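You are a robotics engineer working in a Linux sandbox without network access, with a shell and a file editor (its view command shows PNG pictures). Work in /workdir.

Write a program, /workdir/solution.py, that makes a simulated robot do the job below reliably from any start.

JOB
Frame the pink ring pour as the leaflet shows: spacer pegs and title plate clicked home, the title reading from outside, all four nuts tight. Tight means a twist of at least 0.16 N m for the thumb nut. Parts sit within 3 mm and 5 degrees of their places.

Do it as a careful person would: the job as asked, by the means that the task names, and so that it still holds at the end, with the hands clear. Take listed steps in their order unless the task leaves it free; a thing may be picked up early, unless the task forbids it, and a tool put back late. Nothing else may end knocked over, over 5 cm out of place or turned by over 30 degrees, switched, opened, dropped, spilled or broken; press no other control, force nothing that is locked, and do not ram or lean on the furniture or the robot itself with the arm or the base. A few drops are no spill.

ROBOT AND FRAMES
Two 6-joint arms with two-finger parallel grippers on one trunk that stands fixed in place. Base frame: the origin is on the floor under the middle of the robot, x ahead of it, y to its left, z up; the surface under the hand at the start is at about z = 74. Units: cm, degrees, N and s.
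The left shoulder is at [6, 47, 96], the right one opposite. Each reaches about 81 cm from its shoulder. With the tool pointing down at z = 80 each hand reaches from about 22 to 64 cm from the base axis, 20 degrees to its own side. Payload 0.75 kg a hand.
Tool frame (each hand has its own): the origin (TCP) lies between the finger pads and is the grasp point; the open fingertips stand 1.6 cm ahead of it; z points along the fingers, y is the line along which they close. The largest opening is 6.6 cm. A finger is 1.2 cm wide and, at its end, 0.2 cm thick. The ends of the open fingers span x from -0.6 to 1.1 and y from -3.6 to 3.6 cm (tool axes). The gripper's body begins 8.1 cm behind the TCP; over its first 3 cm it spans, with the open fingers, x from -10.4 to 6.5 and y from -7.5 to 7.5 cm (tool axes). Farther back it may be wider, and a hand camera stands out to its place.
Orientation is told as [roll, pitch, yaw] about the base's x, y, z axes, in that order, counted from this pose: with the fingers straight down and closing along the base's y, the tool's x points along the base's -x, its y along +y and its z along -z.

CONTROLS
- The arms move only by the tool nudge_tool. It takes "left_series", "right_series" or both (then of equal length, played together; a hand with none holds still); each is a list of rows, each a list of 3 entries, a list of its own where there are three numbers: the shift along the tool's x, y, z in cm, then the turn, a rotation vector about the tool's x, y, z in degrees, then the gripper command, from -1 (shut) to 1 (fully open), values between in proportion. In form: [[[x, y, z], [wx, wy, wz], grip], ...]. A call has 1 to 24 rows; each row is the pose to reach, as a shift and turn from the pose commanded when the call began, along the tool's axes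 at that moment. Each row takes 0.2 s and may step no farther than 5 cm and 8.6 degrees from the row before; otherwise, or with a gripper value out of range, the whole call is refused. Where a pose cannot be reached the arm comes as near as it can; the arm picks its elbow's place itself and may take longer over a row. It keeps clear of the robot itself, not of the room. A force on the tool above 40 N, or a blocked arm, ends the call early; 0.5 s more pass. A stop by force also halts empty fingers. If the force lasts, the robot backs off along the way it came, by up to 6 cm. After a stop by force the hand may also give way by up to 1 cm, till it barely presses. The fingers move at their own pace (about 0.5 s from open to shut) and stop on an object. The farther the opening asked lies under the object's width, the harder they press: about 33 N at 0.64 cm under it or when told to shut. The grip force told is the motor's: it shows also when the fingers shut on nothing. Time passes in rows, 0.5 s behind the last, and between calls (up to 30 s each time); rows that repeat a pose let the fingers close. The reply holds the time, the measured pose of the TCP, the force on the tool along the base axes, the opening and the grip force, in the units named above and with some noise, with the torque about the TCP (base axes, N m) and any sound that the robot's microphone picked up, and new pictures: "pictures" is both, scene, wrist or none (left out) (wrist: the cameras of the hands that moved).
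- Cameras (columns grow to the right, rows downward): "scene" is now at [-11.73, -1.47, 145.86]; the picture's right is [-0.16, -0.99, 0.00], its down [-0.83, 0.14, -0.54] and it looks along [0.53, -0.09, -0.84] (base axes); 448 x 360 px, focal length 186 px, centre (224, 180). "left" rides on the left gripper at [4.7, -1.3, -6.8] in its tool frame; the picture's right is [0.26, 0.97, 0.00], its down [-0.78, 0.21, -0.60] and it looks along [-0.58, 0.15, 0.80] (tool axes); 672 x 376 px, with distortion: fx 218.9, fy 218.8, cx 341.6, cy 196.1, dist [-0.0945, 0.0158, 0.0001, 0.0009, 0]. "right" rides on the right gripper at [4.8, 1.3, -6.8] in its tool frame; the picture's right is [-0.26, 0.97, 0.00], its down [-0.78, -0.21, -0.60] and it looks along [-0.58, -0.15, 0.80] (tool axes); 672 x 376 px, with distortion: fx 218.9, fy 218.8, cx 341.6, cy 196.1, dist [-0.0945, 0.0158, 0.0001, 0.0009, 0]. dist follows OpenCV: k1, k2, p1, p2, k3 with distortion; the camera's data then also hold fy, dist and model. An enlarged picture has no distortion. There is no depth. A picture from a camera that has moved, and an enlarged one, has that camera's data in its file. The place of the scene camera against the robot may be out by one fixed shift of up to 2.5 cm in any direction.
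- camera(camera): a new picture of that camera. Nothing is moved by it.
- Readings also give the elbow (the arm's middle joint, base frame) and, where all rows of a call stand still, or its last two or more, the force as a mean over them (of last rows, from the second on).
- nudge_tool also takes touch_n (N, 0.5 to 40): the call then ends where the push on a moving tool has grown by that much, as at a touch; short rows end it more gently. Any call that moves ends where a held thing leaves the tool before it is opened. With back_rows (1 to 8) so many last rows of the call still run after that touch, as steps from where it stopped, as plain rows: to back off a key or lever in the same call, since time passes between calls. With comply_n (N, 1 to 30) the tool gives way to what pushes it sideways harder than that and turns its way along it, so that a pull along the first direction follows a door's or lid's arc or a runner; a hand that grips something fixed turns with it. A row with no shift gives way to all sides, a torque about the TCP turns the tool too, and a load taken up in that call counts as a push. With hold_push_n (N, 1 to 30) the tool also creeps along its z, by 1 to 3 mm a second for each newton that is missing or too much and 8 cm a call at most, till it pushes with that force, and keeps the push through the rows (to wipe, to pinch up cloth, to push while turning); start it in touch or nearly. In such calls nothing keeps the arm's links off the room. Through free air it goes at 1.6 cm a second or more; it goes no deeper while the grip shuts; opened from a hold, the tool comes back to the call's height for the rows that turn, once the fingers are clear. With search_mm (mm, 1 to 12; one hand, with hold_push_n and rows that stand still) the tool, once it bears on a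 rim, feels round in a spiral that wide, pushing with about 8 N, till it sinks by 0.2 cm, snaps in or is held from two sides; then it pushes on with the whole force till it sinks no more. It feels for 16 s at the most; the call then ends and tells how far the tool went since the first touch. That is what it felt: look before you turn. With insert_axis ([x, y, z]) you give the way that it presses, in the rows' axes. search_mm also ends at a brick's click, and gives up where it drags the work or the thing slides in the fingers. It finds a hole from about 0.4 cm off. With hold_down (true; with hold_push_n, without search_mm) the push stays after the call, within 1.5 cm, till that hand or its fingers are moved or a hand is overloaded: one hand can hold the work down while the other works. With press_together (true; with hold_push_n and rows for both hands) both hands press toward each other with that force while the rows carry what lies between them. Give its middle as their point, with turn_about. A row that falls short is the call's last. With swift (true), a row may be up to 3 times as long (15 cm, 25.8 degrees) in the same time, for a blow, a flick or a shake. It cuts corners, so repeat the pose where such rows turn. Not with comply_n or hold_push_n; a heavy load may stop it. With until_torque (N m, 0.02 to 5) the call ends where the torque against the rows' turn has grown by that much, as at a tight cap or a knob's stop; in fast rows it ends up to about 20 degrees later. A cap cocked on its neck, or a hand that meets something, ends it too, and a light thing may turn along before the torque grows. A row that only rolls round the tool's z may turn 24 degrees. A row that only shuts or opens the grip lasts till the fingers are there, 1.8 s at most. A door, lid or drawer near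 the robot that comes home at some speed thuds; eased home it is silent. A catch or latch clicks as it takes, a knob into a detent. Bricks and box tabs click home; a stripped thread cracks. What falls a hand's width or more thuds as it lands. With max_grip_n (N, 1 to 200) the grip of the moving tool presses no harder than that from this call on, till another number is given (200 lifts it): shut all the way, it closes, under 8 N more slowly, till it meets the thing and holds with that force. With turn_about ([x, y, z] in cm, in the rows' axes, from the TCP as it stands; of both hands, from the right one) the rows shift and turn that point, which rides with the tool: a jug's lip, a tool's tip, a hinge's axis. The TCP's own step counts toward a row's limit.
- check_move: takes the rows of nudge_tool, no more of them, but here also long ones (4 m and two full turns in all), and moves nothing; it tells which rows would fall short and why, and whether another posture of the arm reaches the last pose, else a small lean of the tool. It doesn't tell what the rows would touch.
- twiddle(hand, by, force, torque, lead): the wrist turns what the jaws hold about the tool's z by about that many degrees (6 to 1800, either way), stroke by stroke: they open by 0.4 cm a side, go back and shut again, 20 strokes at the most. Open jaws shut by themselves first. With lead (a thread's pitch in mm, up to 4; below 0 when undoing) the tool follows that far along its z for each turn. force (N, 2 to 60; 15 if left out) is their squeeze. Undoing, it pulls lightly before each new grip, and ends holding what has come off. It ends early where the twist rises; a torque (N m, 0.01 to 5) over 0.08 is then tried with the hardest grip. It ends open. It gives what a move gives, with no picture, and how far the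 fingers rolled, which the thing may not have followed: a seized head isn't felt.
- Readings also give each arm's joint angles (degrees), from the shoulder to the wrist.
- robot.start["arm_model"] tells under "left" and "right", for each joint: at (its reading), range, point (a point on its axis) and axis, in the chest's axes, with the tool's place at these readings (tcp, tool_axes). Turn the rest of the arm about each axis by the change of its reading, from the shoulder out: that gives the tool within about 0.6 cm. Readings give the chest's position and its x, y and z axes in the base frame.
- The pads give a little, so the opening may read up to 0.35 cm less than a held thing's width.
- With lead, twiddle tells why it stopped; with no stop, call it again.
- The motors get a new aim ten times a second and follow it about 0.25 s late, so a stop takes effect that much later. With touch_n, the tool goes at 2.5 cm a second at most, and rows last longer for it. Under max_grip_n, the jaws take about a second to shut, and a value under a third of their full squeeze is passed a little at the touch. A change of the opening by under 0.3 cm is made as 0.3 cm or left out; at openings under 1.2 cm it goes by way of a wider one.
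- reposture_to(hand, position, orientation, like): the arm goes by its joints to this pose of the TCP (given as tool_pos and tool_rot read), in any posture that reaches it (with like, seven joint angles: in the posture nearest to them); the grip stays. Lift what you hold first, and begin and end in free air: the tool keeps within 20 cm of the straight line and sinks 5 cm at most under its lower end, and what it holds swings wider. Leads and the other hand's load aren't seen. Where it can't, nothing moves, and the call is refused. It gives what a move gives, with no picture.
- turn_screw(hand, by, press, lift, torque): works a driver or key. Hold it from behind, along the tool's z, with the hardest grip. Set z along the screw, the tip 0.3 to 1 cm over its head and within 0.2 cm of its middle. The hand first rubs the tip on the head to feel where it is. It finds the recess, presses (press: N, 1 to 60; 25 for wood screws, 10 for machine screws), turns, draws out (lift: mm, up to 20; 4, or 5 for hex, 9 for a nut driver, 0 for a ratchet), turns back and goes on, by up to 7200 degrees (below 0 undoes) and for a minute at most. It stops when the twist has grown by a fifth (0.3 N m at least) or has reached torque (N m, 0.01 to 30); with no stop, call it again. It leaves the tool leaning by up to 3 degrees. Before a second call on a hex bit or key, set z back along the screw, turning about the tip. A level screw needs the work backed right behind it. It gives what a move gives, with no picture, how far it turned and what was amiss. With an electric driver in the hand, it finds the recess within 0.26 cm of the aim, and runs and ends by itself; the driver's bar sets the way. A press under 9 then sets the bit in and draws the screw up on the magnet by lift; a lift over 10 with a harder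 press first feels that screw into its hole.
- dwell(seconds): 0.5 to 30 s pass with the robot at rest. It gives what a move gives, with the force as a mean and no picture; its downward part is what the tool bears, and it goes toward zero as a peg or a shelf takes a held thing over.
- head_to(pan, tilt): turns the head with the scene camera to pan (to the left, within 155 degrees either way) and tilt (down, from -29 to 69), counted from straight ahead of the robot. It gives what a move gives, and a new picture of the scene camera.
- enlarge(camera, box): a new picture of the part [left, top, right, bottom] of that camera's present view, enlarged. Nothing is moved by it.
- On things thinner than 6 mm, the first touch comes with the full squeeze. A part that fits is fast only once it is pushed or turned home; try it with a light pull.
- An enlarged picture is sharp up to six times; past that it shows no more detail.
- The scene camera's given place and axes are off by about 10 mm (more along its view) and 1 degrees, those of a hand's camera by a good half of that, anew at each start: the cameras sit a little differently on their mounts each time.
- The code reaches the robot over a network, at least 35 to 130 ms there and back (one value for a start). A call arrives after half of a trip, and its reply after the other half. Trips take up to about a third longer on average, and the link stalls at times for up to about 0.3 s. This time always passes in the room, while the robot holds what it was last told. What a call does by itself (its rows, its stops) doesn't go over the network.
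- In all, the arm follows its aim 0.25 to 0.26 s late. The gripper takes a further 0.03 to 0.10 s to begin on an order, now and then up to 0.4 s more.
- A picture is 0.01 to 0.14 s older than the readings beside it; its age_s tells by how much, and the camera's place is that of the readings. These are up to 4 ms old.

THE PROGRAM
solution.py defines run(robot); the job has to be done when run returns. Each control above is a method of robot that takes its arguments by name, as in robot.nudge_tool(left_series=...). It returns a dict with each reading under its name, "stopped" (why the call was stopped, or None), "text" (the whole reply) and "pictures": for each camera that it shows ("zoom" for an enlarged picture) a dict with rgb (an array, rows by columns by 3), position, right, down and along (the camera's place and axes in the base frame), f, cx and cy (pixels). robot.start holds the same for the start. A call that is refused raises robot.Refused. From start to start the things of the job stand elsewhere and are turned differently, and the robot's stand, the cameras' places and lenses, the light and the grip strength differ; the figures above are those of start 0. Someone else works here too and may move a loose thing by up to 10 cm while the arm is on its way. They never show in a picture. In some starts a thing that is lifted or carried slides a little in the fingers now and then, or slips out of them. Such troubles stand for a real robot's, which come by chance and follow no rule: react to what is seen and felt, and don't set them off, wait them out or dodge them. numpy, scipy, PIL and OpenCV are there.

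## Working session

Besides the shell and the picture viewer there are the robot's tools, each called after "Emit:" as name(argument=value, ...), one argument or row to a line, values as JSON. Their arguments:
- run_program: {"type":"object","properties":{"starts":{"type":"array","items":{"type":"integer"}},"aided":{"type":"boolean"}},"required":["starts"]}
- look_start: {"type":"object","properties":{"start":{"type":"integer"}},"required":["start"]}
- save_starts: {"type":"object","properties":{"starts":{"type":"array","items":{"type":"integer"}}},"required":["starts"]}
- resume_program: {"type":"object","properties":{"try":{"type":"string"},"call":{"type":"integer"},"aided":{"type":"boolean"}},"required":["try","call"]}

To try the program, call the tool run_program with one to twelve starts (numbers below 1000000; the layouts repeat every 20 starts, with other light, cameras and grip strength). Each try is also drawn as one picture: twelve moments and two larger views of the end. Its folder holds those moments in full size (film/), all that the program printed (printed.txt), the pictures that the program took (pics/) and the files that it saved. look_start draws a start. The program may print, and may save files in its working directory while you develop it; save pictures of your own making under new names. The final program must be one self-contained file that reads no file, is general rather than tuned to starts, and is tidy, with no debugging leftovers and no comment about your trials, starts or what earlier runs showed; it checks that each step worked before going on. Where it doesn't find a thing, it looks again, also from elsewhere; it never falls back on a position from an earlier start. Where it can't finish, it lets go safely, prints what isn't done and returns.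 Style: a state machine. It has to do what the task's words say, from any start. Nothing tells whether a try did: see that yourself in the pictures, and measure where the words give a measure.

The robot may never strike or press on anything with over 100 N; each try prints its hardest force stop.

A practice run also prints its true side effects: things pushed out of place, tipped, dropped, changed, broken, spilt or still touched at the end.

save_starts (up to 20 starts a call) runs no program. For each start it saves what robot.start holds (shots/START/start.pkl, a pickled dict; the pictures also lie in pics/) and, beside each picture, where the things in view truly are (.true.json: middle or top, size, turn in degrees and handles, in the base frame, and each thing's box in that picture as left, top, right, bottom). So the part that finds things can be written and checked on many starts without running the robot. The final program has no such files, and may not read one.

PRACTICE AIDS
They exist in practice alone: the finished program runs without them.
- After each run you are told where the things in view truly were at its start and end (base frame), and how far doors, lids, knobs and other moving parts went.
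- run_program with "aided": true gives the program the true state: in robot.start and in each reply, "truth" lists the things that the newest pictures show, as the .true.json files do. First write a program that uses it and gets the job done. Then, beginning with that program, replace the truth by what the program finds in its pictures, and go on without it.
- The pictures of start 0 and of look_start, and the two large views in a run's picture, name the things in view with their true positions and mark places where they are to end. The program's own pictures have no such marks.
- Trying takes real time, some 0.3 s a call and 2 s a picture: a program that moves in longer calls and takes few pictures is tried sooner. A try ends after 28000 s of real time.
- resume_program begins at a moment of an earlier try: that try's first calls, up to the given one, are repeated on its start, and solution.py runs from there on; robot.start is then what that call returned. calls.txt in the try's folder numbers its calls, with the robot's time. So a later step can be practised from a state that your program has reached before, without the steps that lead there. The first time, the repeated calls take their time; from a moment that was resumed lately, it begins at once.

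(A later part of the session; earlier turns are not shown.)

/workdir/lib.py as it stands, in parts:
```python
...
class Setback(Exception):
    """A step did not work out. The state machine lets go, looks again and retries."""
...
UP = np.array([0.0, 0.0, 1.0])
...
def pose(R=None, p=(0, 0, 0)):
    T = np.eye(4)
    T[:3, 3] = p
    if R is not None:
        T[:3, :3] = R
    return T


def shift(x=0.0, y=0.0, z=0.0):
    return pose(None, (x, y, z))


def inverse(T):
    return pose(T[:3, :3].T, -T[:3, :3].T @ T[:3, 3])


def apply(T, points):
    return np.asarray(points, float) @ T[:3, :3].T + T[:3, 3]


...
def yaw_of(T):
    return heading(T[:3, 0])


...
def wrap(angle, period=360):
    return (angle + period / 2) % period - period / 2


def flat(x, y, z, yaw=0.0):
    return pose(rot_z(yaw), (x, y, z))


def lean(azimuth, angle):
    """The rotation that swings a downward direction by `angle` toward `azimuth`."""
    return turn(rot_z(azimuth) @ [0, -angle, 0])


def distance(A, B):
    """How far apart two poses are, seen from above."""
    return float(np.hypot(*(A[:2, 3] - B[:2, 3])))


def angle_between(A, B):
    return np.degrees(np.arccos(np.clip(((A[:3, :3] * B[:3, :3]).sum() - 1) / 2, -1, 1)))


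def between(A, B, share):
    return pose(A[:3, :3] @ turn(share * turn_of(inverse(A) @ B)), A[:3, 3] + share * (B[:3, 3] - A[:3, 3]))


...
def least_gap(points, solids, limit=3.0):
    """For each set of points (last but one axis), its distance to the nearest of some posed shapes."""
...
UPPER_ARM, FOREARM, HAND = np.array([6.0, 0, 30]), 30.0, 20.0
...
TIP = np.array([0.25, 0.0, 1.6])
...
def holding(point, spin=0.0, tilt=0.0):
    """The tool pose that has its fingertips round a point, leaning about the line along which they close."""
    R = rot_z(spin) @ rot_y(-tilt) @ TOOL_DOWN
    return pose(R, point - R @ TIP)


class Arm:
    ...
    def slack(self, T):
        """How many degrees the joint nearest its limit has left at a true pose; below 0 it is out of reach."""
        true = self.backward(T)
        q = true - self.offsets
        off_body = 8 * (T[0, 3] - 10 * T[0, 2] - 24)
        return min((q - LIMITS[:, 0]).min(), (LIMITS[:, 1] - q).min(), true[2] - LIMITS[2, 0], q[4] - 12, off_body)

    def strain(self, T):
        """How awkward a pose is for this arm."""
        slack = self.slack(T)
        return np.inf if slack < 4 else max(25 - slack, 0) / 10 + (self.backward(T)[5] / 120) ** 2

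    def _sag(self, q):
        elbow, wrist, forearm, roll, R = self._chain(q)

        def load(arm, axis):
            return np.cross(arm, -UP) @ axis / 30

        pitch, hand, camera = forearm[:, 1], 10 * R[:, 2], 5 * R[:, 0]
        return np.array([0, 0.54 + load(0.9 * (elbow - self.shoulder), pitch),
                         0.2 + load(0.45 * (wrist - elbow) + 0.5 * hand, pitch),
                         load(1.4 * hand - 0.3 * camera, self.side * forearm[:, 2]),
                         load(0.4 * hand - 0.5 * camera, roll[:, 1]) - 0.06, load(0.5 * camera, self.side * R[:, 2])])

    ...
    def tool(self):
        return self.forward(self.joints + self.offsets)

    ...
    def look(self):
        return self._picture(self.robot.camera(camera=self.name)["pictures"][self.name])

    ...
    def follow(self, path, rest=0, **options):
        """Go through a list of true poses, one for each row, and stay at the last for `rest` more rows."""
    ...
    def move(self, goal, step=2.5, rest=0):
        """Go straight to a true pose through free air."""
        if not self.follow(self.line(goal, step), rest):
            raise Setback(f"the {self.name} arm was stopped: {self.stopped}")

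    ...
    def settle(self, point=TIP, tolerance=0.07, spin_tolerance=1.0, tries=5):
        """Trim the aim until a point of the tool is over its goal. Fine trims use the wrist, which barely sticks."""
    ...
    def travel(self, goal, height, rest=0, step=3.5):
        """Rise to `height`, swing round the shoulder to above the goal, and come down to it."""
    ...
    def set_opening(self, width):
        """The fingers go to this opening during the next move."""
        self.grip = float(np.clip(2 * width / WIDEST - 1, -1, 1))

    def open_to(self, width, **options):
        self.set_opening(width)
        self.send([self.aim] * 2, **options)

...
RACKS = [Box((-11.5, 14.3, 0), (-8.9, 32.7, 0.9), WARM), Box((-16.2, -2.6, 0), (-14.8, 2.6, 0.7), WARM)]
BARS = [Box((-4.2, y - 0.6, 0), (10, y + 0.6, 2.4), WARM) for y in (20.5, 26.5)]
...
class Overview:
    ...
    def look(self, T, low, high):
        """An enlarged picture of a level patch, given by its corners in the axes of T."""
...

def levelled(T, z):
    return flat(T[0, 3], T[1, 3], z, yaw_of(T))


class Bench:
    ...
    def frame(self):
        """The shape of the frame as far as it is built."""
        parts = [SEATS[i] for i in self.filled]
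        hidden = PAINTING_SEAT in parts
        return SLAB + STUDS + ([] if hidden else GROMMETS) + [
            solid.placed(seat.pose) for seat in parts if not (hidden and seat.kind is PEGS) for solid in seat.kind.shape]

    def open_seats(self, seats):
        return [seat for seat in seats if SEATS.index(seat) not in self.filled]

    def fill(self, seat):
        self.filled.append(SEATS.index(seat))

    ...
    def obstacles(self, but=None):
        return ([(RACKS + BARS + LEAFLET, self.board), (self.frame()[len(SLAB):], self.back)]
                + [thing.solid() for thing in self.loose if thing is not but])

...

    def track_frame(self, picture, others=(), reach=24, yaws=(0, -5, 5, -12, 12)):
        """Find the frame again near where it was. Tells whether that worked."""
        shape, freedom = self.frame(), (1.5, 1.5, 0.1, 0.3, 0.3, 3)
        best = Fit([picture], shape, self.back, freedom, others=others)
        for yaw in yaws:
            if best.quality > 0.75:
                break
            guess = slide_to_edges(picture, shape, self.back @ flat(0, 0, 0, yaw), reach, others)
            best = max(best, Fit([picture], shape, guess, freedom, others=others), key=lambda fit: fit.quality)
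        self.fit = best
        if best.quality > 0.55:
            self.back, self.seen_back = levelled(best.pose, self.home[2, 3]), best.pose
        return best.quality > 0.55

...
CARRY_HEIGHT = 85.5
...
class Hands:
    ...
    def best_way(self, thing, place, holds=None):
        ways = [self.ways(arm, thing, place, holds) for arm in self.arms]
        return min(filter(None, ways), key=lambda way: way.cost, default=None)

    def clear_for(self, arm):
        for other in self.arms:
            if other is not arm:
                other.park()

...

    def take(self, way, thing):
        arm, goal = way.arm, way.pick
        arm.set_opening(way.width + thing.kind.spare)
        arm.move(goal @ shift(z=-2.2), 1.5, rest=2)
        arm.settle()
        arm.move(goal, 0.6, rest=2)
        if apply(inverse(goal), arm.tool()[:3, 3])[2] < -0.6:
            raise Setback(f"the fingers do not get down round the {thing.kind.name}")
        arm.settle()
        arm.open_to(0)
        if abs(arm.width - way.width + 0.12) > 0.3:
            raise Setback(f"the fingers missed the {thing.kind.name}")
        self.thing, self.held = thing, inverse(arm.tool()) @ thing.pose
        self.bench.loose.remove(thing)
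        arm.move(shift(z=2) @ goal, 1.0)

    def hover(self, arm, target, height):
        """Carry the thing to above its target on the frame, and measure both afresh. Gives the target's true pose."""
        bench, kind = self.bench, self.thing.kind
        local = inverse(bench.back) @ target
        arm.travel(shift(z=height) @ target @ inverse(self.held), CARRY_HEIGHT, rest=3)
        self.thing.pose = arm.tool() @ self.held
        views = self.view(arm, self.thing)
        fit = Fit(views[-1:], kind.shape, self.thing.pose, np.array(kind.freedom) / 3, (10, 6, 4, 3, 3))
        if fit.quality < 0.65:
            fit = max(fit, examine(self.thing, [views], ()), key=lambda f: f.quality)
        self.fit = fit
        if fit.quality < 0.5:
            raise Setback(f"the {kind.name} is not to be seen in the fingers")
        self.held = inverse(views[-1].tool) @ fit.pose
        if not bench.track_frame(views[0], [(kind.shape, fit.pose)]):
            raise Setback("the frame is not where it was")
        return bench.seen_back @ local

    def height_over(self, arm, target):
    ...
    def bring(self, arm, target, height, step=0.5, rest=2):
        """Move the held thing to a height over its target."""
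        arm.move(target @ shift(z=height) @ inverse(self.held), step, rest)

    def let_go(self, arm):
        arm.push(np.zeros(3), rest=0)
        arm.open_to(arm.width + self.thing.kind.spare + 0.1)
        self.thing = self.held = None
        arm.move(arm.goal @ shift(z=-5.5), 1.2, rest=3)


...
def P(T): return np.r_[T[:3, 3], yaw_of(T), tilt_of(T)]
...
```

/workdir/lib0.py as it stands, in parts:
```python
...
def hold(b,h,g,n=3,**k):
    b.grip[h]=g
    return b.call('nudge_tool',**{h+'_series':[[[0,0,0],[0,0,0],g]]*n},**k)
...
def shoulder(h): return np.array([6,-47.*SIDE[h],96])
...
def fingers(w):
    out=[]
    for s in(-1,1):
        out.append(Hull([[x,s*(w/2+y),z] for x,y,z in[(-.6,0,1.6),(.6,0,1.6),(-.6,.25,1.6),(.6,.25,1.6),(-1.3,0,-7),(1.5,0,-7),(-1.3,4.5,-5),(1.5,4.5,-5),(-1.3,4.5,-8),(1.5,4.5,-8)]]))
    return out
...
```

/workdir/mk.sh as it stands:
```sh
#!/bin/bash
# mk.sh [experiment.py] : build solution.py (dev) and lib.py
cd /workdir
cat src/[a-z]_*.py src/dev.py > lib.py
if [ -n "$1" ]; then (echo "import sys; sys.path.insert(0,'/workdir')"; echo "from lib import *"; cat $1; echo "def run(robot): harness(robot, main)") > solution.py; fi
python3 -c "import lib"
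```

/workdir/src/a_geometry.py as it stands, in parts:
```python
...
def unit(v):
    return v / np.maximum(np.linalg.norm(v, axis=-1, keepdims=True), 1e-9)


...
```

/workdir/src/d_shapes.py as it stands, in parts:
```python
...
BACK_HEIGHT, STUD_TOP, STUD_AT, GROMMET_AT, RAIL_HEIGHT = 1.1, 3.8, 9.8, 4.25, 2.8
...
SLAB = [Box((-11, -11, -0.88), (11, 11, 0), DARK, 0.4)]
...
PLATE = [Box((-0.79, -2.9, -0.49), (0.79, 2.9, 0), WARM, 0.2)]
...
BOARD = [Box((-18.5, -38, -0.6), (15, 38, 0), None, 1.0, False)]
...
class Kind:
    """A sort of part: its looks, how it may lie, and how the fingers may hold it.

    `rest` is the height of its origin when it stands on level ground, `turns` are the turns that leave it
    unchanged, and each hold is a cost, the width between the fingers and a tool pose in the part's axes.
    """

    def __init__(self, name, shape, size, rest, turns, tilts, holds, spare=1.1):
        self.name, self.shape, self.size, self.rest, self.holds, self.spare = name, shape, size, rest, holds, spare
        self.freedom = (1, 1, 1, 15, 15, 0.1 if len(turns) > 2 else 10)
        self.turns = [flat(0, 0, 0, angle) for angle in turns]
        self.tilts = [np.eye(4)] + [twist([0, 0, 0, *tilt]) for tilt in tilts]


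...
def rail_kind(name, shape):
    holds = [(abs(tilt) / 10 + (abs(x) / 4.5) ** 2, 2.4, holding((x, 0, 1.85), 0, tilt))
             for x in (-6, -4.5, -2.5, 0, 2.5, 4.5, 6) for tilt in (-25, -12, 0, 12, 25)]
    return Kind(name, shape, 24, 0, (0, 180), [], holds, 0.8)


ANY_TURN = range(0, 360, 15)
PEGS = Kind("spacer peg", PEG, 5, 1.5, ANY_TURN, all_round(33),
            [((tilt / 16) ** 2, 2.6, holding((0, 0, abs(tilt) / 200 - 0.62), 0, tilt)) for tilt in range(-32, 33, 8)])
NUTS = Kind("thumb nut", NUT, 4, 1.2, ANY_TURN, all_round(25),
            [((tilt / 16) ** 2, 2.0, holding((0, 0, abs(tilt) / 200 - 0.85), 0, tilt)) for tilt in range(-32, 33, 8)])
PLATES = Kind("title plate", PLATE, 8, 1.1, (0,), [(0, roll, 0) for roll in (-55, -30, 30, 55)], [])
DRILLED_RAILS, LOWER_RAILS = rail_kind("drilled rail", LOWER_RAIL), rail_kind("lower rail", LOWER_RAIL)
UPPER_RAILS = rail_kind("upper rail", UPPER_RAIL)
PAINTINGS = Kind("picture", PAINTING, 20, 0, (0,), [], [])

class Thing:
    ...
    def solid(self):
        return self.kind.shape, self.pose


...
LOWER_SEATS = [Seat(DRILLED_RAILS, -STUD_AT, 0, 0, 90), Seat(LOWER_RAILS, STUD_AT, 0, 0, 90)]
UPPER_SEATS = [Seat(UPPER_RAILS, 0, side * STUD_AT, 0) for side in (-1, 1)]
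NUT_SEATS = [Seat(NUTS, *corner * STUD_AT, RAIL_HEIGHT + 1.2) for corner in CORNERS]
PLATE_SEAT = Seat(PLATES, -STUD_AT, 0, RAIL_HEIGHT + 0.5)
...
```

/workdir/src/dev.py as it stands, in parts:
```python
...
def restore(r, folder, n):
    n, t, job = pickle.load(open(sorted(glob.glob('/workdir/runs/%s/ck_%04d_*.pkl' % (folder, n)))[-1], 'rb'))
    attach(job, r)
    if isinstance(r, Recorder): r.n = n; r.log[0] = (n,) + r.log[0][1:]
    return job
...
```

```bash
cd /workdir; python3 - <<'E'
L=open('src/dev.py').read().split('\n'); L=L[:117]; open('src/dev.py','w').write('\n'.join(L)+'\n')
p='src/d_shapes.py'; s=open(p).read()
s=s.replace('''    `rest` is the height of its origin when it stands on level ground, `turns` are the turns that leave it
    unchanged, and each hold is a cost, the width between the fingers and a tool pose in the part's axes.
    """

    def __init__(self, name, shape, size, rest, turns, tilts, holds, spare=1.1):
        self.name, self.shape, self.size, self.rest, self.holds, self.spare = name, shape, size, rest, holds, spare
''','''    `half` is half its length and width, `rest` the height of its origin when it stands on level ground, `turns`
    are the turns that leave it unchanged, and `tilts` the ways it may lean. Each hold is a cost, the width between
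    the fingers and a tool pose in the part's axes; the fingers open `spare` wider than that.
    """

    def __init__(self, name, shape, half, rest, turns, tilts, holds, spare=1.1):
        self.name, self.shape, self.rest, self.holds, self.spare = name, shape, rest, holds, spare
        self.size = 2 * max(half) + 2.2
        xs, ys = (np.linspace(-h, h, 3 + int(h)) for h in half)
        self.footprint = np.array([(x, y, 0.3 - rest) for x in xs for y in ys])
''')
s=s.replace("Kind(name, shape, 24, 0,","Kind(name, shape, (11, 1.2), 0,").replace("PEG, 5, 1.5","PEG, (1.3, 1.3), 1.5").replace("NUT, 4, 1.2","NUT, (1, 1), 1.2").replace("PAINTING, 20, 0","PAINTING, (7.6, 7.6), 0")
s=s.replace('''PLATES = Kind("title plate", PLATE, 8, 1.1, (0,), [(0, roll, 0) for roll in (-55, -30, 30, 55)], [])''',
'''PLATES = Kind("title plate", PLATE, (0.8, 2.9), 1.1, (0,), [(0, roll, 0) for roll in (-55, -30, 30, 55)],
              [((tilt / 16) ** 2, 1.58, holding((0, 0, abs(tilt) / 200 - 0.62), spin, tilt))
               for spin in (-90, 90) for tilt in range(-32, 33, 8)]
              + [(1.5 + (tilt / 20) ** 2, 5.8, holding((0, 0, -0.55), spin, tilt))
                 for spin in (0, 180) for tilt in range(-48, 49, 8)], 0.8)''')
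open(p,'w').write(s)

p='src/c_arm.py'; s=open(p).read()
s=s.replace('''    def _sag(self, q):''','''    def stretch(self, T):
        """A cost for working far from the shoulder."""
        return max(np.hypot(*(T[:3, 3] - HAND * T[:3, 2] - self.shoulder)[:2]) - 52, 0) / 4

    def _sag(self, q):''')
open(p,'w').write(s)

p='src/g_bench.py'; s=open(p).read()
s=s.replace('''def levelled(T, z):''','''PIVOT, SWEEP = (1.4, 1.3), 15.6  # where on the board the frame can be turned, and the radius that this takes


def levelled(T, z):''')
s=s.replace('''    def track_frame(self''','''    def station(self, yaw):
        """The frame's pose on the spot where it can be turned."""
        return flat(*apply(self.board, (*PIVOT, BACK_HEIGHT)), yaw)

    def sweep_gap(self, kind, T):
        return np.hypot(*(apply(T, kind.footprint) - self.station(0)[:3, 3])[:, :2].T).min() - SWEEP

    def free_spots(self, thing):
        """Level places on the board for a thing, clear of the other things and of the turning frame."""
        kind = thing.kind
        yaws = (0,) if len(kind.turns) > 2 else range(0, 360 // len(kind.turns), 45)
        spots = [self.board @ flat(x, y, kind.rest, yaw)
                 for x in np.arange(-16.8, 9, 2.4) for y in np.arange(-35, 36, 2.0) for yaw in yaws]
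        feet = np.array([apply(T, kind.footprint) for T in spots])
        inside = abs(apply(inverse(self.board), feet) - BOARD[0].middle)[..., :2] < BOARD[0].high[:2] - BOARD[0].middle[:2] - 0.3
        clear = least_gap(feet, self.obstacles(thing) + [(SLAB, self.back)]) > 2
        return [T for T, free in zip(spots, inside.all((1, 2)) & clear) if free and self.sweep_gap(kind, T) > 1]

    def track_frame(self''')
open(p,'w').write(s)

p='src/h_hands.py'; s=open(p).read()
s=s.replace('''    def hover(self, arm, target, height):
        """Carry the thing to above its target on the frame, and measure both afresh. Gives the target's true pose."""
        bench, kind = self.bench, self.thing.kind
        local = inverse(bench.back) @ target
        arm.travel(shift(z=height) @ target @ inverse(self.held), CARRY_HEIGHT, rest=3)
        self.thing.pose = arm.tool() @ self.held
''','''    def check_hold(self, arm):
        """See how the thing sits in the fingers. Gives the wide picture."""
        kind = self.thing.kind
        self.thing.pose = arm.tool() @ self.held
''')
s=s.replace('''        self.held = inverse(views[-1].tool) @ fit.pose
        if not bench.track_frame(views[0], [(kind.shape, fit.pose)]):
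            raise Setback("the frame is not where it was")
        return bench.seen_back @ local
''','''        self.thing.pose, self.held = fit.pose, inverse(views[-1].tool) @ fit.pose
        return views[0]

    def carry(self, arm, target, height):
        arm.travel(shift(z=height) @ target @ inverse(self.held), CARRY_HEIGHT, rest=3)
        return self.check_hold(arm)

    def hover(self, arm, target, height):
        """Carry the thing to above its target on the frame, and measure both afresh. Gives the target's true pose."""
        local = inverse(self.bench.back) @ target
        if not self.bench.track_frame(self.carry(arm, target, height), [self.thing.solid()]):
            raise Setback("the frame is not where it was")
        return self.bench.seen_back @ local
''')
s=s.rstrip('\n')+'''

    def set_down(self, arm, target):
        thing = self.thing
        self.carry(arm, target, 1.2)
        self.bring(arm, target, 0.6)
        arm.settle(self.held[:3, 3], 0.2, 5)
        self.bring(arm, target, -0.35, 0.25)
        self.let_go(arm)
        thing.pose = target
        self.bench.loose.append(thing)

    def best_spot(self, thing, place=None, holds=None):
        """Where to put a thing down so that it is out of the way, and easily brought to a place from there."""
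        first = self.best_way(thing, None)
        if first is None:
            return None, np.inf
        arms = [first.arm] + ([] if place is None else [min(self.arms, key=lambda arm: arm.stretch(place @ holding(UP)))])

        def bother(T):
            return sum(np.hypot(*(T[:3, 3] - arm.shoulder)[:2]) ** 4 for arm in arms) / 50 ** 4 + distance(T, thing.pose) / 40

        best = None, np.inf
        for spot in sorted(self.bench.free_spots(thing), key=bother)[:3 if len(thing.kind.turns) > 2 else 20]:
            ways = [self.best_way(thing, spot), self.best_way(Thing(thing.kind, spot), place, holds)]
            if all(ways) and max(way.cost for way in ways) < best[1]:
                best = spot, max(way.cost for way in ways)
        return best


'''
open(p,'w').write(s)
E
cat > src/i_turning.py <<'E'
# ---------------------------------------------------------------------------- turning the frame

class Turner:
    """The frame's far side is out of reach, so the frame is turned on the board by one of its mounted rails."""

    def __init__(self, hands):
        self.hands, self.bench = hands, hands.bench

    def seat_cost(self, seat, back, holds):
        """How awkward it is to fill a seat while the frame lies at `back`."""
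        things, best = [thing for thing in self.bench.loose if thing.kind is seat.kind], np.inf
        for arm in self.hands.arms:
            if arm.stretch(back @ seat.pose @ holding(UP)) < 6:
                at_hand = any(arm.stretch(flat(*thing.pose[:3, 3]) @ holding(UP)) < 3.5 for thing in things)
                tools = [(cost, back @ seat.pose @ spin @ hold) for cost, _, hold in holds for spin in seat.kind.turns]
                best = min(best, min(cost + arm.strain(T) + arm.stretch(T) for cost, T in tools)
                           + (0 if at_hand else seat.kind.size / 4))
        return best

    def plan(self, seats, holds):
        """The frame pose from which to fill the next of some seats, and that seat. A second one in reach counts too."""
        bench, options = self.bench, []
        stations = [bench.station(yaw_of(bench.home) + yaw) for yaw in range(0, 360, 15)]
        for back in [bench.back] + (stations + [bench.home] if self.handles() else []):
            costs = np.array([self.seat_cost(seat, back, holds) for seat in seats])
            swing = wrap(yaw_of(back) - yaw_of(bench.back))
            effort = 0 if back is bench.back else 2.5 + abs(swing) / 90 + 0.1 * (swing > 0)
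            options.append((costs.min() + effort + np.minimum(np.sort(costs)[1:2], 4).sum() / 2, back, seats[costs.argmin()]))
        return min(options, key=lambda option: option[0])[1:]

    def handles(self):
        return [seat for seat in LOWER_SEATS + UPPER_SEATS if not self.bench.open_seats([seat])]

    def route(self, goal):
        """Poses of the frame, close together, from where it is to a goal."""
        start, poses = self.bench.back, []
        big_turn = angle_between(start, goal) > 10
        corners = [start] + ([self.bench.station(yaw_of(T)) for T in (start, goal)] if big_turn else []) + [goal]
        for a, b in zip(corners, corners[1:]):
            n = int(max(distance(a, b) / 0.7, angle_between(a, b) / 4)) + 1
            poses += [between(a, b, (i + 1) / n) for i in range(n)]
        return poses

    def in_the_way(self):
        return [thing for thing in self.bench.loose if self.bench.sweep_gap(thing.kind, thing.pose) < 0.1]

    def _best_grip(self, route):
        """The arm and its hold, in the frame's axes, that get farthest along a route, and how far that is."""
        bench, best = self.bench, (-np.inf, None, None, 0)
        for seat in self.handles():
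            if seat.kind is DRILLED_RAILS and not bench.open_seats([PLATE_SEAT]):
                holds = [hold for hold in seat.kind.holds if abs(apply(hold[2], TIP)[0]) > 4]
            else:
                holds = seat.kind.holds
            grips = [(cost, seat.pose @ spin @ hold) for cost, _, hold in holds for spin in seat.kind.turns]
            for arm in self.hands.arms:
                costs = self.hands.costs(arm, [bench.back @ grip for _, grip in grips], 2.4, Thing(seat.kind, None))
                for (own_cost, grip), cost in zip(grips, costs):
                    n = 0
                    while cost < np.inf and n < len(route) and arm.slack(route[n] @ grip) > 9:
                        n += 1
                    score = 0.6 * n + 4 * (n == len(route)) - cost - own_cost / 2
                    if n > 1 and score > best[0]:
                        best = score, arm, grip, n
        if best[1] is None:
            raise Setback("no hand can turn the frame")
        return best[1:]

    def _track(self, arm, yaws=(0, -5, 5, -12, 12)):
        if not self.bench.track_frame(arm.look(), yaws=yaws):
            raise Setback("the frame is not where it was")

    def drag(self, goal):
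        """Take the frame toward a goal, as far as one grip allows."""
        bench, route = self.bench, self.route(goal)
        arm, grip, count = self._best_grip(route)
        self.hands.clear_for(arm)
        arm.set_opening(2.4 + LOWER_RAILS.spare)
        arm.travel(bench.back @ grip @ shift(z=-4), CARRY_HEIGHT, rest=3)
        self._track(arm)
        self.hands.grasp(arm, bench.seen_back @ grip, 2.4, "rail")
        held = inverse(bench.back) @ arm.goal
        if not arm.follow([T @ held for T in route[:count]], rest=3):
            raise Setback(f"the frame is stuck: {arm.stopped}")
        bench.back = levelled(arm.tool() @ inverse(held), bench.home[2, 3])
        arm.move(bench.back @ held, 0.5)
        arm.open_to(2.4 + LOWER_RAILS.spare)
        arm.move(arm.goal @ shift(z=-4), 0.8, rest=3)
        self._track(arm)


E
python3 - <<'E'
p='/workdir/src/h_hands.py'; s=open(p).read()
a=s.index("    def take(self, way, thing):"); b=s.index("    def check_hold")
s=s[:a]+'''    def grasp(self, arm, goal, width, name):
        arm.move(goal @ shift(z=-2.2), 1.5, rest=2)
        arm.settle()
        arm.move(goal, 0.6, rest=2)
        if apply(inverse(goal), arm.tool()[:3, 3])[2] < -0.6:
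            raise Setback(f"the fingers do not get down round the {name}")
        arm.settle()
        arm.open_to(0)
        if abs(arm.width - width + 0.12) > 0.3:
            raise Setback(f"the fingers missed the {name}")

    def take(self, way, thing):
        arm = way.arm
        arm.set_opening(way.width + thing.kind.spare)
        self.grasp(arm, way.pick, way.width, thing.kind.name)
        self.thing, self.held = thing, inverse(arm.tool()) @ thing.pose
        self.bench.loose.remove(thing)
        arm.move(shift(z=2) @ way.pick, 1.0)

'''+s[b:]
open(p,'w').write(s)
E
cat > an4.py <<'E'
from lib import *
import time
job=restore(None,'027_start8',254); b,h=job.bench,job.hands
for a in job.arms: a.offsets[:]=0
rel=[(t.kind,inverse(b.board)@t.pose) for t in b.loose]; filled=list(b.filled)
NUT_HOLDS=[(0,2.0,NUTS.holds[4][2])]
for c in[(46.8,-11),(45.8,10.3),(46.8,-6),(51.1,-10.6),(51.8,4),(46.8,4),(51.8,9),(51.8,0)]:
    b.board=flat(*c,74.6); b.home=b.back=flat(*c,75.7); b.loose=[Thing(k,b.board@T) for k,T in rel]; b.filled=list(filled); tu=Turner(h)
    out=[];t0=time.time()
    def go(goal):
        while distance(b.back,goal)>1 or angle_between(b.back,goal)>6:
            r=tu.route(goal); a,g,n=tu._best_grip(r); b.back=r[n-1]; out.append('%s>%d'%(a.name[0],yaw_of(b.back)))
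    for group in(LOWER_SEATS,UPPER_SEATS,NUT_SEATS,[PLATE_SEAT]):
        while b.open_seats(group):
            seats=b.open_seats(group); holds=NUT_HOLDS if group is NUT_SEATS else seats[0].kind.holds
            back,seat=tu.plan(seats,holds); go(back)
            things=[t for t in b.loose if t.kind is seat.kind]
            ws=[(h.best_way(t,b.back@seat.pose,holds),t) for t in things]; ws=[w for w in ws if w[0]]
            if ws: w,t=min(ws,key=lambda x:x[0].cost); out.append('[%s %s %.1f]'%(seat.kind.name[:7],w.arm.name[0],w.cost))
            else: t=things[0]; sp,cst=h.best_spot(t,b.back@seat.pose,holds); out.append('[%s relay %.1f]'%(seat.kind.name[:7],cst))
            b.loose.remove(t); b.fill(seat)
    go(b.home)
    print(c,' '.join(out),'%.0fs'%(time.time()-t0))
E
./mk.sh; python3 an4.py
```

```text
(46.8, -11) r>-90 [lower r r 1.8] [upper r r 1.8] r>180 [upper r r 1.8] [thumb n r 2.6] r>59 [thumb n r 3.1] [thumb n r 4.2] r>-30 [thumb n r 4.3] [title p r 6.5] r>0 3s
(45.8, 10.3) l>-59 [lower r r 7.7] [upper r r 7.6] [upper r relay 6.6] [thumb n l 3.4] [thumb n relay 3.4] l>165 [thumb n relay 3.4] [thumb n r 6.0] l>-105 [title p l 6.4] l>0 8s
(46.8, -6) r>-73 l>-105 [lower r r 2.2] [upper r r 2.6] r>165 [upper r r 2.2] [thumb n r 2.5] [thumb n relay 3.4] r>45 [thumb n r 3.1] [thumb n r 3.8] [title p r 6.2] r>0 4s
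(51.1, -10.6) r>-77 r>-89 l>-105 [lower r r 2.3] [upper r r 2.5] r>165 [upper r r 2.2] [thumb n r 2.6] r>45 [thumb n r 2.8] [thumb n r 3.9] r>-59 [thumb n r 3.7] r>0 [title p r 6.8] 3s
(51.8, 4) l>-75 [lower r r 6.7] [upper r r 5.8] l>-165 [upper r r 6.2] [thumb n relay inf] [thumb n r 4.1] l>-70 l>0 [thumb n relay 4.5] [thumb n r 3.5] [title p l 6.1] 4s
(46.8, 4) l>-75 [lower r r 5.1] [upper r r 4.0] l>-165 [upper r r 4.7] [thumb n relay inf] [thumb n r 3.0] l>-15 l>0 [thumb n r 2.9] [thumb n relay 3.9] [title p l 5.4] 4s
(51.8, 9) l>-75 [lower r r 10.8] [upper r r 11.1] l>0 [upper r relay 11.3] [thumb n l 4.4] [thumb n r 4.5] l>135 [thumb n relay 3.8] [thumb n relay 4.1] l>14 [title p l 5.6] l>0 8s
(51.8, 0) l>-63 l>-75 [lower r r 5.5] [upper r r 4.0] l>-145 l>-165 [upper r r 5.2] [thumb n relay inf] [thumb n r 3.2] l>-106 l>-23 l>0 [thumb n r 2.9] [thumb n relay inf] [title p l 10.2] 4s
```

```bash
cd /workdir; python3 - <<'E'
p='src/g_bench.py'; s=open(p).read()
s=s.replace('''    def sweep_gap(self''','''    def drawn_toward(self, station, point):
        """The frame's pose when it is drawn from a station toward a point, as far as there is room."""
        rim = np.array([(x, y, -0.7) for x in np.linspace(-11, 11, 23) for y in np.linspace(-11, 11, 23)
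                        if max(abs(x), abs(y)) > 10.9])
        poses = [shift(*way * unit((point - station[:3, 3]) * [1, 1, 0])) @ station for way in range(11)]
        others = [(RACKS + BARS, self.board)] + [thing.solid() for thing in self.loose
                                                 if self.sweep_gap(thing.kind, thing.pose) > 0.1]
        rims = np.array([apply(T, rim) for T in poses])
        blocked = (least_gap(rims, others) < 0.9) | (apply(inverse(self.board), rims)[..., 0].min(1) < BOARD[0].low[0])
        return poses[max(np.r_[blocked, True].argmax() - 1, 0)]

    def sweep_gap(self''')
open(p,'w').write(s)
p='src/i_turning.py'; s=open(p).read()
s=s.replace('''        for back in [bench.back] + (stations''','''        stations += [bench.drawn_toward(T, arm.shoulder) for T in stations for arm in self.hands.arms]
        for back in [bench.back] + (stations''')
s=s.replace('''2.5 + abs(swing) / 90 + 0.1 * (swing > 0)''','''2.5 + abs(swing) / 90 + 0.1 * (swing > 0) + distance(back, stations[0]) / 10''')
open(p,'w').write(s)
E
sed -i 's/b.back@seat.pose,holds/shift(z=.4*(seat is PLATE_SEAT))@b.back@seat.pose,holds/g; s/out.append(.%s>%d.%(a.name\[0\],yaw_of(b.back)))/out.append("%s>%d(%.0f,%.0f)"%(a.name[0],yaw_of(b.back),*(b.back-b.home)[:2,3]))/' an4.py
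./mk.sh; python3 an4.py
```

```text
(46.8, -11) r>-90(1,1) [lower r r 1.8] [upper r r 1.8] r>180(1,1) [upper r r 1.8] [thumb n r 2.6] r>59(1,1) [thumb n r 3.1] [thumb n r 4.2] r>-30(1,1) [thumb n r 4.3] [title p r 2.8] r>0(0,0) 7s
(45.8, 10.3) l>-90(-1,-3) [lower r r 5.4] [upper r r 4.5] l>180(-2,-4) [upper r r 4.2] [thumb n l 5.0] [thumb n r 2.9] [thumb n relay 4.6] l>90(-3,-4) [thumb n r 2.7] l>14(1,1) [title p l 0.8] l>0(0,0) 8s
(46.8, -6) r>-75(-0,-0) [lower r r 2.3] [upper r r 1.9] r>-165(-1,-2) [upper r r 2.0] [thumb n r 2.5] [thumb n r 3.7] r>52(1,1) r>45(1,1) [thumb n r 3.8] [thumb n r 4.1] [title p r 2.9] r>0(0,0) 8s
(51.1, -10.6) r>-77(1,1) r>-89(1,1) l>-105(-0,0) [lower r r 2.2] [upper r r 2.1] r>180(-2,-2) [upper r r 1.8] [thumb n r 2.8] [thumb n r 4.5] r>45(1,1) [thumb n r 2.6] [thumb n r 3.9] [title p r 2.4] r>0(0,0) 6s
(51.8, 4) l>-90(-2,-2) [lower r r 5.2] [upper r r 3.7] l>180(-2,-2) [upper r r 4.4] [thumb n relay inf] [thumb n r 2.8] l>-79(1,1) l>-59(-2,4) [thumb n relay 4.5] [thumb n relay 5.2] [title p relay inf] l>0(0,0) 9s
(46.8, 4) l>-90(-2,-3) [lower r r 3.5] [upper r r 3.0] l>180(-2,-3) [upper r r 2.7] [thumb n relay inf] [thumb n r 2.7] l>-45(1,1) [thumb n relay 3.9] [thumb n relay 3.9] [title p l 1.4] l>0(0,0) 9s
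(51.8, 9) l>-90(-2,-3) [lower r r 7.1] [upper r r 5.5] l>180(-2,-3) [upper r r 5.8] [thumb n l 8.2] [thumb n r 3.3] l>-45(1,1) [thumb n relay 3.8] [thumb n relay 4.1] [title p l 1.4] l>0(0,0) 7s
(51.8, 0) l>-62(1,1) l>-90(-2,-2) [lower r r 4.0] [upper r r 2.9] l>-144(1,1) l>180(-2,-2) [upper r r 3.3] [thumb n r 2.7] [thumb n relay 7.4] l>125(1,1) l>43(1,1) l>0(0,0) [thumb n r 2.7] [thumb n relay inf] [title p l 2.8] 8s
```

```bash
cd /workdir; cat > an5.py <<'E'
from lib import *
job=restore(None,'027_start8',254); b,h=job.bench,job.hands
NUT_HOLDS=[(0,2.0,NUTS.holds[4][2])]
for s in LOWER_SEATS[1:]+UPPER_SEATS: b.fill(s)
b.loose=[t for t in b.loose if t.kind.size<10]
b.back=b.home@flat(-2,-3,0,180)
t=b.loose[0]; place=b.back@NUT_SEATS[3].pose; print(P(t.pose),P(place))
print([P(inverse(b.board)@T)[:2] for T in b.free_spots(t) if (inverse(b.board)@T)[0,3]<-16])
print(h.best_spot(t,place,NUT_HOLDS))
E
python3 an5.py
```

```text
[ 30.09 -34.58  75.75  -0.2    0.  ] [ 35.06  10.56  79.65 179.87   0.  ]
[array([-16.8, -35. ]), array([-16.8, -25. ]), array([-16.8, -23. ]), array([-16.8, -21. ]), array([-16.8, -19. ]), array([-16.8, -17. ]), array([-16.8, -15. ]), array([-16.8,  13. ]), array([-16.8,  15. ]), array([-16.8,  17. ]), array([-16.8,  19. ]), array([-16.8,  21. ]), array([-16.8,  23. ]), array([-16.8,  25. ]), array([-16.8,  27. ]), array([-16.8,  29. ]), array([-16.8,  31. ]), array([-16.8,  33. ]), array([-16.8,  35. ])]
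(None, inf)
```

```bash
cd /workdir; cat an2.py an3.py; ls runs/018_start0; python3 - <<'E'
import json,glob
print(glob.glob('runs/018_start0/*.json'), glob.glob('runs/018_start0/pics/*true*')[:3])
E
```

```text
from lib import *
def load(s):
    d=glob.glob('runs/01[89]_start%d'%s)[0]
    back,pics,tr=pickle.load(open(d+'/tiles.pkl','rb'))
    T={}
    for t in sum([x or [] for x in tr],[])+truths('spacer peg',s)+truths('thumb nut',s)+truths('frame back',s): T[(t['name'],tuple(np.round(t['centre'],0)))]=t
    b=[t for t in T.values() if t['name']=='frame back'][0]['centre']
    off=back[:3,3]-[b[0],b[1],75.7]
    out=[]
    for t in T.values():
        c=np.array(t['centre'])+off
        if not any(o[0]==t['name'] and np.linalg.norm(o[1]-c)<1 for o in out): out.append((t['name'],c,t['yaw'],t['tilt']))
    return back,[revive(p) for p in pics],out
if __name__=='__main__':
  im=np.full((700,900,3),255,np.uint8)
  for s in range(20):
    back,pics,things=load(s)
    def col(pts):
        pts=np.array(pts,float).reshape(-1,3); p=max(pics,key=lambda p:p.shows(pts).sum()); c=np.log(p.colours(pts[None])[0]+3); return np.median(c,0)
    def uv(c): return np.array([c[0]-c[1],c[2]-c[1],c[1]])
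    ref=uv(col(apply(back,[(-12.5,y,-1.1) for y in range(-10,10)])))
    ring=np.array([(np.cos(a),np.sin(a),0) for a in np.arange(12)/2])
    S=[]
    for n,c,yaw,tilt in things:
        if n=='thumb nut': S.append(((0,140,200),col(c+ring*.65+[0,0,.6])))
        if n=='spacer peg': S.append(((255,0,0),col(c+ring*1.0+[0,0,.2])))
        if n=='title plate' and tilt<50: S.append(((0,0,255),col(c+ring*.6+[0,0,.5])))
        if 'rail' in n: S.append(((0,150,0),col(c+ring*.6+[0,0,1.4])))
    S.append(((0,255,0),col(apply(back,ring*.4+(-15.5,0,-.4)))));S.append(((0,255,0),col(apply(back,ring*.6+(-10.2,23.5,-.2)))))
    for y in(-42,42): S.append(((0,0,0),col(apply(back,ring+(-3,y,-1.7)))))
    for y in(-35,35): S.append(((255,0,255),col(apply(back,ring+(-3,y,-1.1)))))
    print(s,ref,sum(t[0]=='thumb nut' for t in things),sum(t[0]=='spacer peg' for t in things))
    for c,x in S:
        u,v,l=uv(x)-ref
        cv2.circle(im,(int(100+u*500),int(50-v*400)),3,c,-1); cv2.circle(im,(int(650+l*250),int(50-v*400)),3,c,-1)
  for v in np.arange(0,-1.6,-.2): cv2.putText(im,'%.1f'%v,(0,int(50-v*400)),0,.4,0)
  for u in np.arange(0,.8,.1): cv2.putText(im,'%.1f'%u,(int(90+u*500),690),0,.4,0)
  for u in np.arange(-.6,1,.2): cv2.putText(im,'%.1f'%u,(int(640+u*250),690),0,.4,0)
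  cv2.imwrite('v/a.png',im)
from an2 import *
for s in range(20):
    back,pics,things=load(s); t=time.time()
    board=back@shift(z=-1.1); others=[(BACK,back)]
    pa=find_painting(pics,board,others); others+=[x.solid() for x in pa]
    ra=find_rails(pics,board,others+[(RACKS,board)]); others+=[x.solid() for x in ra]
    sm=Map(pics,board,1.0,others).small_things()
    out=[];left=[x for x in things if x[0] in('spacer peg','thumb nut','title plate','drilled rail','plain rail','pink ring pour')]
    for f in pa+ra+sm:
        name={'picture':'pink ring pour','lower rail':'plain rail','upper rail':'plain rail'}.get(f.kind.name,f.kind.name)
        c=[x for x in left if x[0]==name and np.linalg.norm(x[1][:2]-f.pose[:2,3])<2 and (name!='plain rail' or (x[3]>90)==(f.kind is UPPER_RAILS))]
        if not c: out.append('EXTRA %s %s %s'%(f.kind.name,apply(inverse(back),f.pose[:3,3]),getattr(f,'q',''))); continue
        left=[x for x in left if x is not c[0]]; d=np.linalg.norm(c[0][1][:2]-f.pose[:2,3]); dy=wrap(yaw_of(f.pose)-c[0][2],180 if 'pink' not in name else 90)
        if d>0.7 or (f.kind not in(PEGS,NUTS) and abs(dy)>4): out.append('%s off %.1f %.0f'%(name,d,dy))
    print(s,'%.1fs'%(time.time()-t),out,['MISSED %s %s'%(x[0],apply(inverse(back),x[1])) for x in left], [max(r.q) for r in ra])
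calls.txt
ck_0045_cal.pkl
film
film.png
log.pkl
out.txt
pics
printed.txt
solution.py
tiles.pkl
[] []
```

```bash
cd /workdir; cat runs/023_start8/solution.py; cat runs/023_start2/out.txt | cut -c1-200 | head -60
```

```text
import sys; sys.path.insert(0,'/workdir')
from lib import *
def fit_peg(job,seat,tag):
    b,h=job.bench,job.hands
    pegs=[t for t in b.loose if t.kind is PEGS]
    t0=time.time()
    opts=[(h.best_way(t,b.back@seat.pose),t) for t in pegs]; print([o[0] and (o[0].arm.name,round(o[0].cost,1)) for o in opts],time.time()-t0)
    way,thing=min([o for o in opts if o[0]],key=lambda o:o[0].cost); views=[]
    for k in range(3):
        way.arm.set_opening(way.width+SPARE)
        h.inspect(way.arm,thing,way.pick@shift(z=-6),views); print(' seen',P(thing.pose),h.fit.quality); keep(tag+'a%d'%k,overlay(h.fit,len(views)-1))
        old=way; way=h.best_way(thing,b.back@seat.pose)
        if way.arm is old.arm and np.linalg.norm(turn_of(inverse(old.pick)@way.pick))<20: break
    a=way.arm; print(' way',way.cost,'lean',tilt_of(inverse(thing.pose)@way.pick@pose(TOOL_DOWN)))
    h.take(way,thing); pred=h.held
    S=h.hover(a,way.target,1.7); print(' held',twist_of(inverse(pred)@h.held),h.fit.quality,b.fit.quality); keep(tag+'b',overlay(h.fit))
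    tip=apply(h.held,(0,0,-1.5))
    h.bring(a,S,1.15); a.settle(tip,0.05); print(' hover',twist_of(inverse(S)@a.tool()@h.held))
    h.bring(a,S,0.4,0.25,3); print(' in',twist_of(inverse(S)@a.tool()@h.held),a.force)
    a.heard.clear()
    for F in(5,10,14,18,22):
        a.push(-F*UP,tip); print(' push',F,twist_of(inverse(S)@a.tool()@h.held),a.force,a.heard)
        if a.heard: break
    h.let_go(a)
    t=Thing(PEGS,S); f=examine(t,[h.view(a,t)],()); print(' seated',twist_of(inverse(S)@f.pose),f.quality); keep(tag+'c',overlay(f))
    b.fill(seat)
def main(robot):
    job=Job(robot); job.prepare(); checkpoint(job,'cal')
    b=job.bench; print(P(inverse(b.back)@b.board))
    b.survey(); print([(t.kind.name,t.pose[:2,3]) for t in b.loose])
    for i,seat in enumerate(PEG_SEATS):
        try: fit_peg(job,seat,str(i))
        except ValueError as e: print('no way',e)
        checkpoint(job,'peg%d'%i)
def run(robot): harness(robot, main)
== #49 95s cal
[ 0.1   0.06 -1.1  -0.28  0.  ]
[('picture', array([49.97, 17.04])), ('drilled rail', array([ 48.4 , -33.69])), ('lower rail', array([ 48.54, -22.48])), ('upper rail', array([ 48.34, -39.31])), ('upper rail', array([ 48.5 , -28.11])
[None, None, ('right', np.float64(12.7)), ('right', np.float64(17.6)), None] 0.8165457248687744
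 seen [30.75  6.41 76.17 -0.59  0.18] 0.9518072289156626
 way 12.301580610959556 lean 8.000000000000027
 held [-0.07  0.02  0.02  0.41  0.95 -0.  ] 0.9041095890410958 0.7961165048543689
 hover [ 0.2  -0.03  1.52 -0.09 -0.21  0.13]
 in [ 0.18 -0.06  0.74 -0.03 -0.13  0.06] [-1.4  0.3  1.6]
 push 5 [ 0.21 -0.05  0.68  0.06 -0.18  0.06] [-1.   1.1  7.5] []
 push 10 [ 0.07 -0.01  0.42  0.18  0.2   0.02] [-2.9 -0.2 10.6] []
 push 14 [0.08 0.   0.31 0.13 0.12 0.11] [ 3.5  3.5 14.3] []
    #80 140s nudge_tool: heard: snap
 push 18 [ 0.04  0.   -0.02  0.02  0.31  0.13] [-0.5 -0.3 15.6] ['snap']
 seated [ 0.01 -0.05  0.09  0.27 -0.22 -0.  ] 0.9879518072289156
== #85 146s peg0
[('left', np.float64(10.9)), ('left', np.float64(7.9)), ('left', np.float64(7.8)), None] 0.5100362300872803
 seen [30.98 16.44 76.13 -1.12  0.17] 0.9
 way 7.860356706939183 lean 24.00000000000002
 held [-0.06 -0.06 -0.06 -0.27 -0.19  0.06] 0.8923076923076924 0.9065934065934066
 hover [-0.03 -0.02  1.2  -0.59 -0.02  0.6 ]
 in [ 0.01 -0.01  0.8  -0.55 -0.11  0.58] [-7.9  8.   5.4]
 push 5 [-0.01 -0.02  0.55 -0.6  -0.02  0.58] [-1.6  2.   9.4] []
 push 10 [-0.01  0.01  0.34 -0.73  0.25  0.6 ] [-5.6  5.2 13.6] []
    #109 185s nudge_tool: heard: snap
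 push 14 [-0.06  0.01  0.01 -0.6  -0.01  0.47] [ 0.1 -0.3 13.8] ['snap']
 seated [-0.11 -0.1   0.04  0.03 -0.42 -0.  ] 0.9555555555555556
== #114 190s peg1
[('left', np.float64(9.4)), ('left', np.float64(4.7)), None] 0.41610240936279297
 seen [42.45 31.94 75.5  -0.71  0.23] 0.9880952380952381
 way 4.5901707578803 lean 8.000000000000027
 held [-0.03  0.02  0.03  0.31  1.6   0.01] 0.8840579710144928 0.8654545454545455
 hover [ 0.03 -0.08  1.38 -0.13  0.02  0.19]
 in [ 0.02 -0.13  0.69 -0.62 -0.08  0.15] [-0.6  1.6  1.4]
 push 5 [-0.01 -0.03  0.55 -0.45  0.06  0.24] [-4.   6.4  8.2] []
 push 10 [ 0.01 -0.04  0.35 -0.14  0.03  0.26] [-2.8  4.2 12.1] []
    #141 229s nudge_tool: heard: snap
 push 14 [ 0.    0.03 -0.02 -0.14  0.03  0.25] [ 5.  -7.1 14.3] ['snap']
 seated [-0.1   0.11  0.04  0.54 -0.06 -0.14] 0.9239130434782609
== #146 234s peg2
[('left', np.float64(11.9)), None] 0.23798537254333496
 seen [34.5  21.37 76.02 -8.11 35.3 ] 0.9753086419753086
 seen [34.48 21.37 76.03 -2.47 35.25] 0.9627329192546584
 way 10.916577988179913 lean 32.000000000000014
 held [-0.03  0.08  0.08 -1.64  0.15  0.04] 0.9591836734693877 0.9176954732510288
 hover [ 0.02  0.02  1.11 -0.17  0.17 -0.2 ]
 in [-0.02  0.    0.7  -0.03  0.08 -0.11] [-5.1  7.8  4.6]
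 push 5 [-0.02  0.01  0.56 -0.06  0.2  -0.35] [-3.1  3.6  8.7] []
 push 10 [-0.01 -0.02  0.36 -0.14 -0.09 -0.2 ] [-4.4  4.5 14.5] []
    #173 276s nudge_tool: heard: snap
 push 14 [-0.   -0.03  0.14 -0.13 -0.08 -0.01] [-0.8 -0.8 17.1] ['snap']
 seated [-0.05 -0.    0.18  0.26  0.16  0.07] 0.9620253164556962
== #178 281s peg3
```

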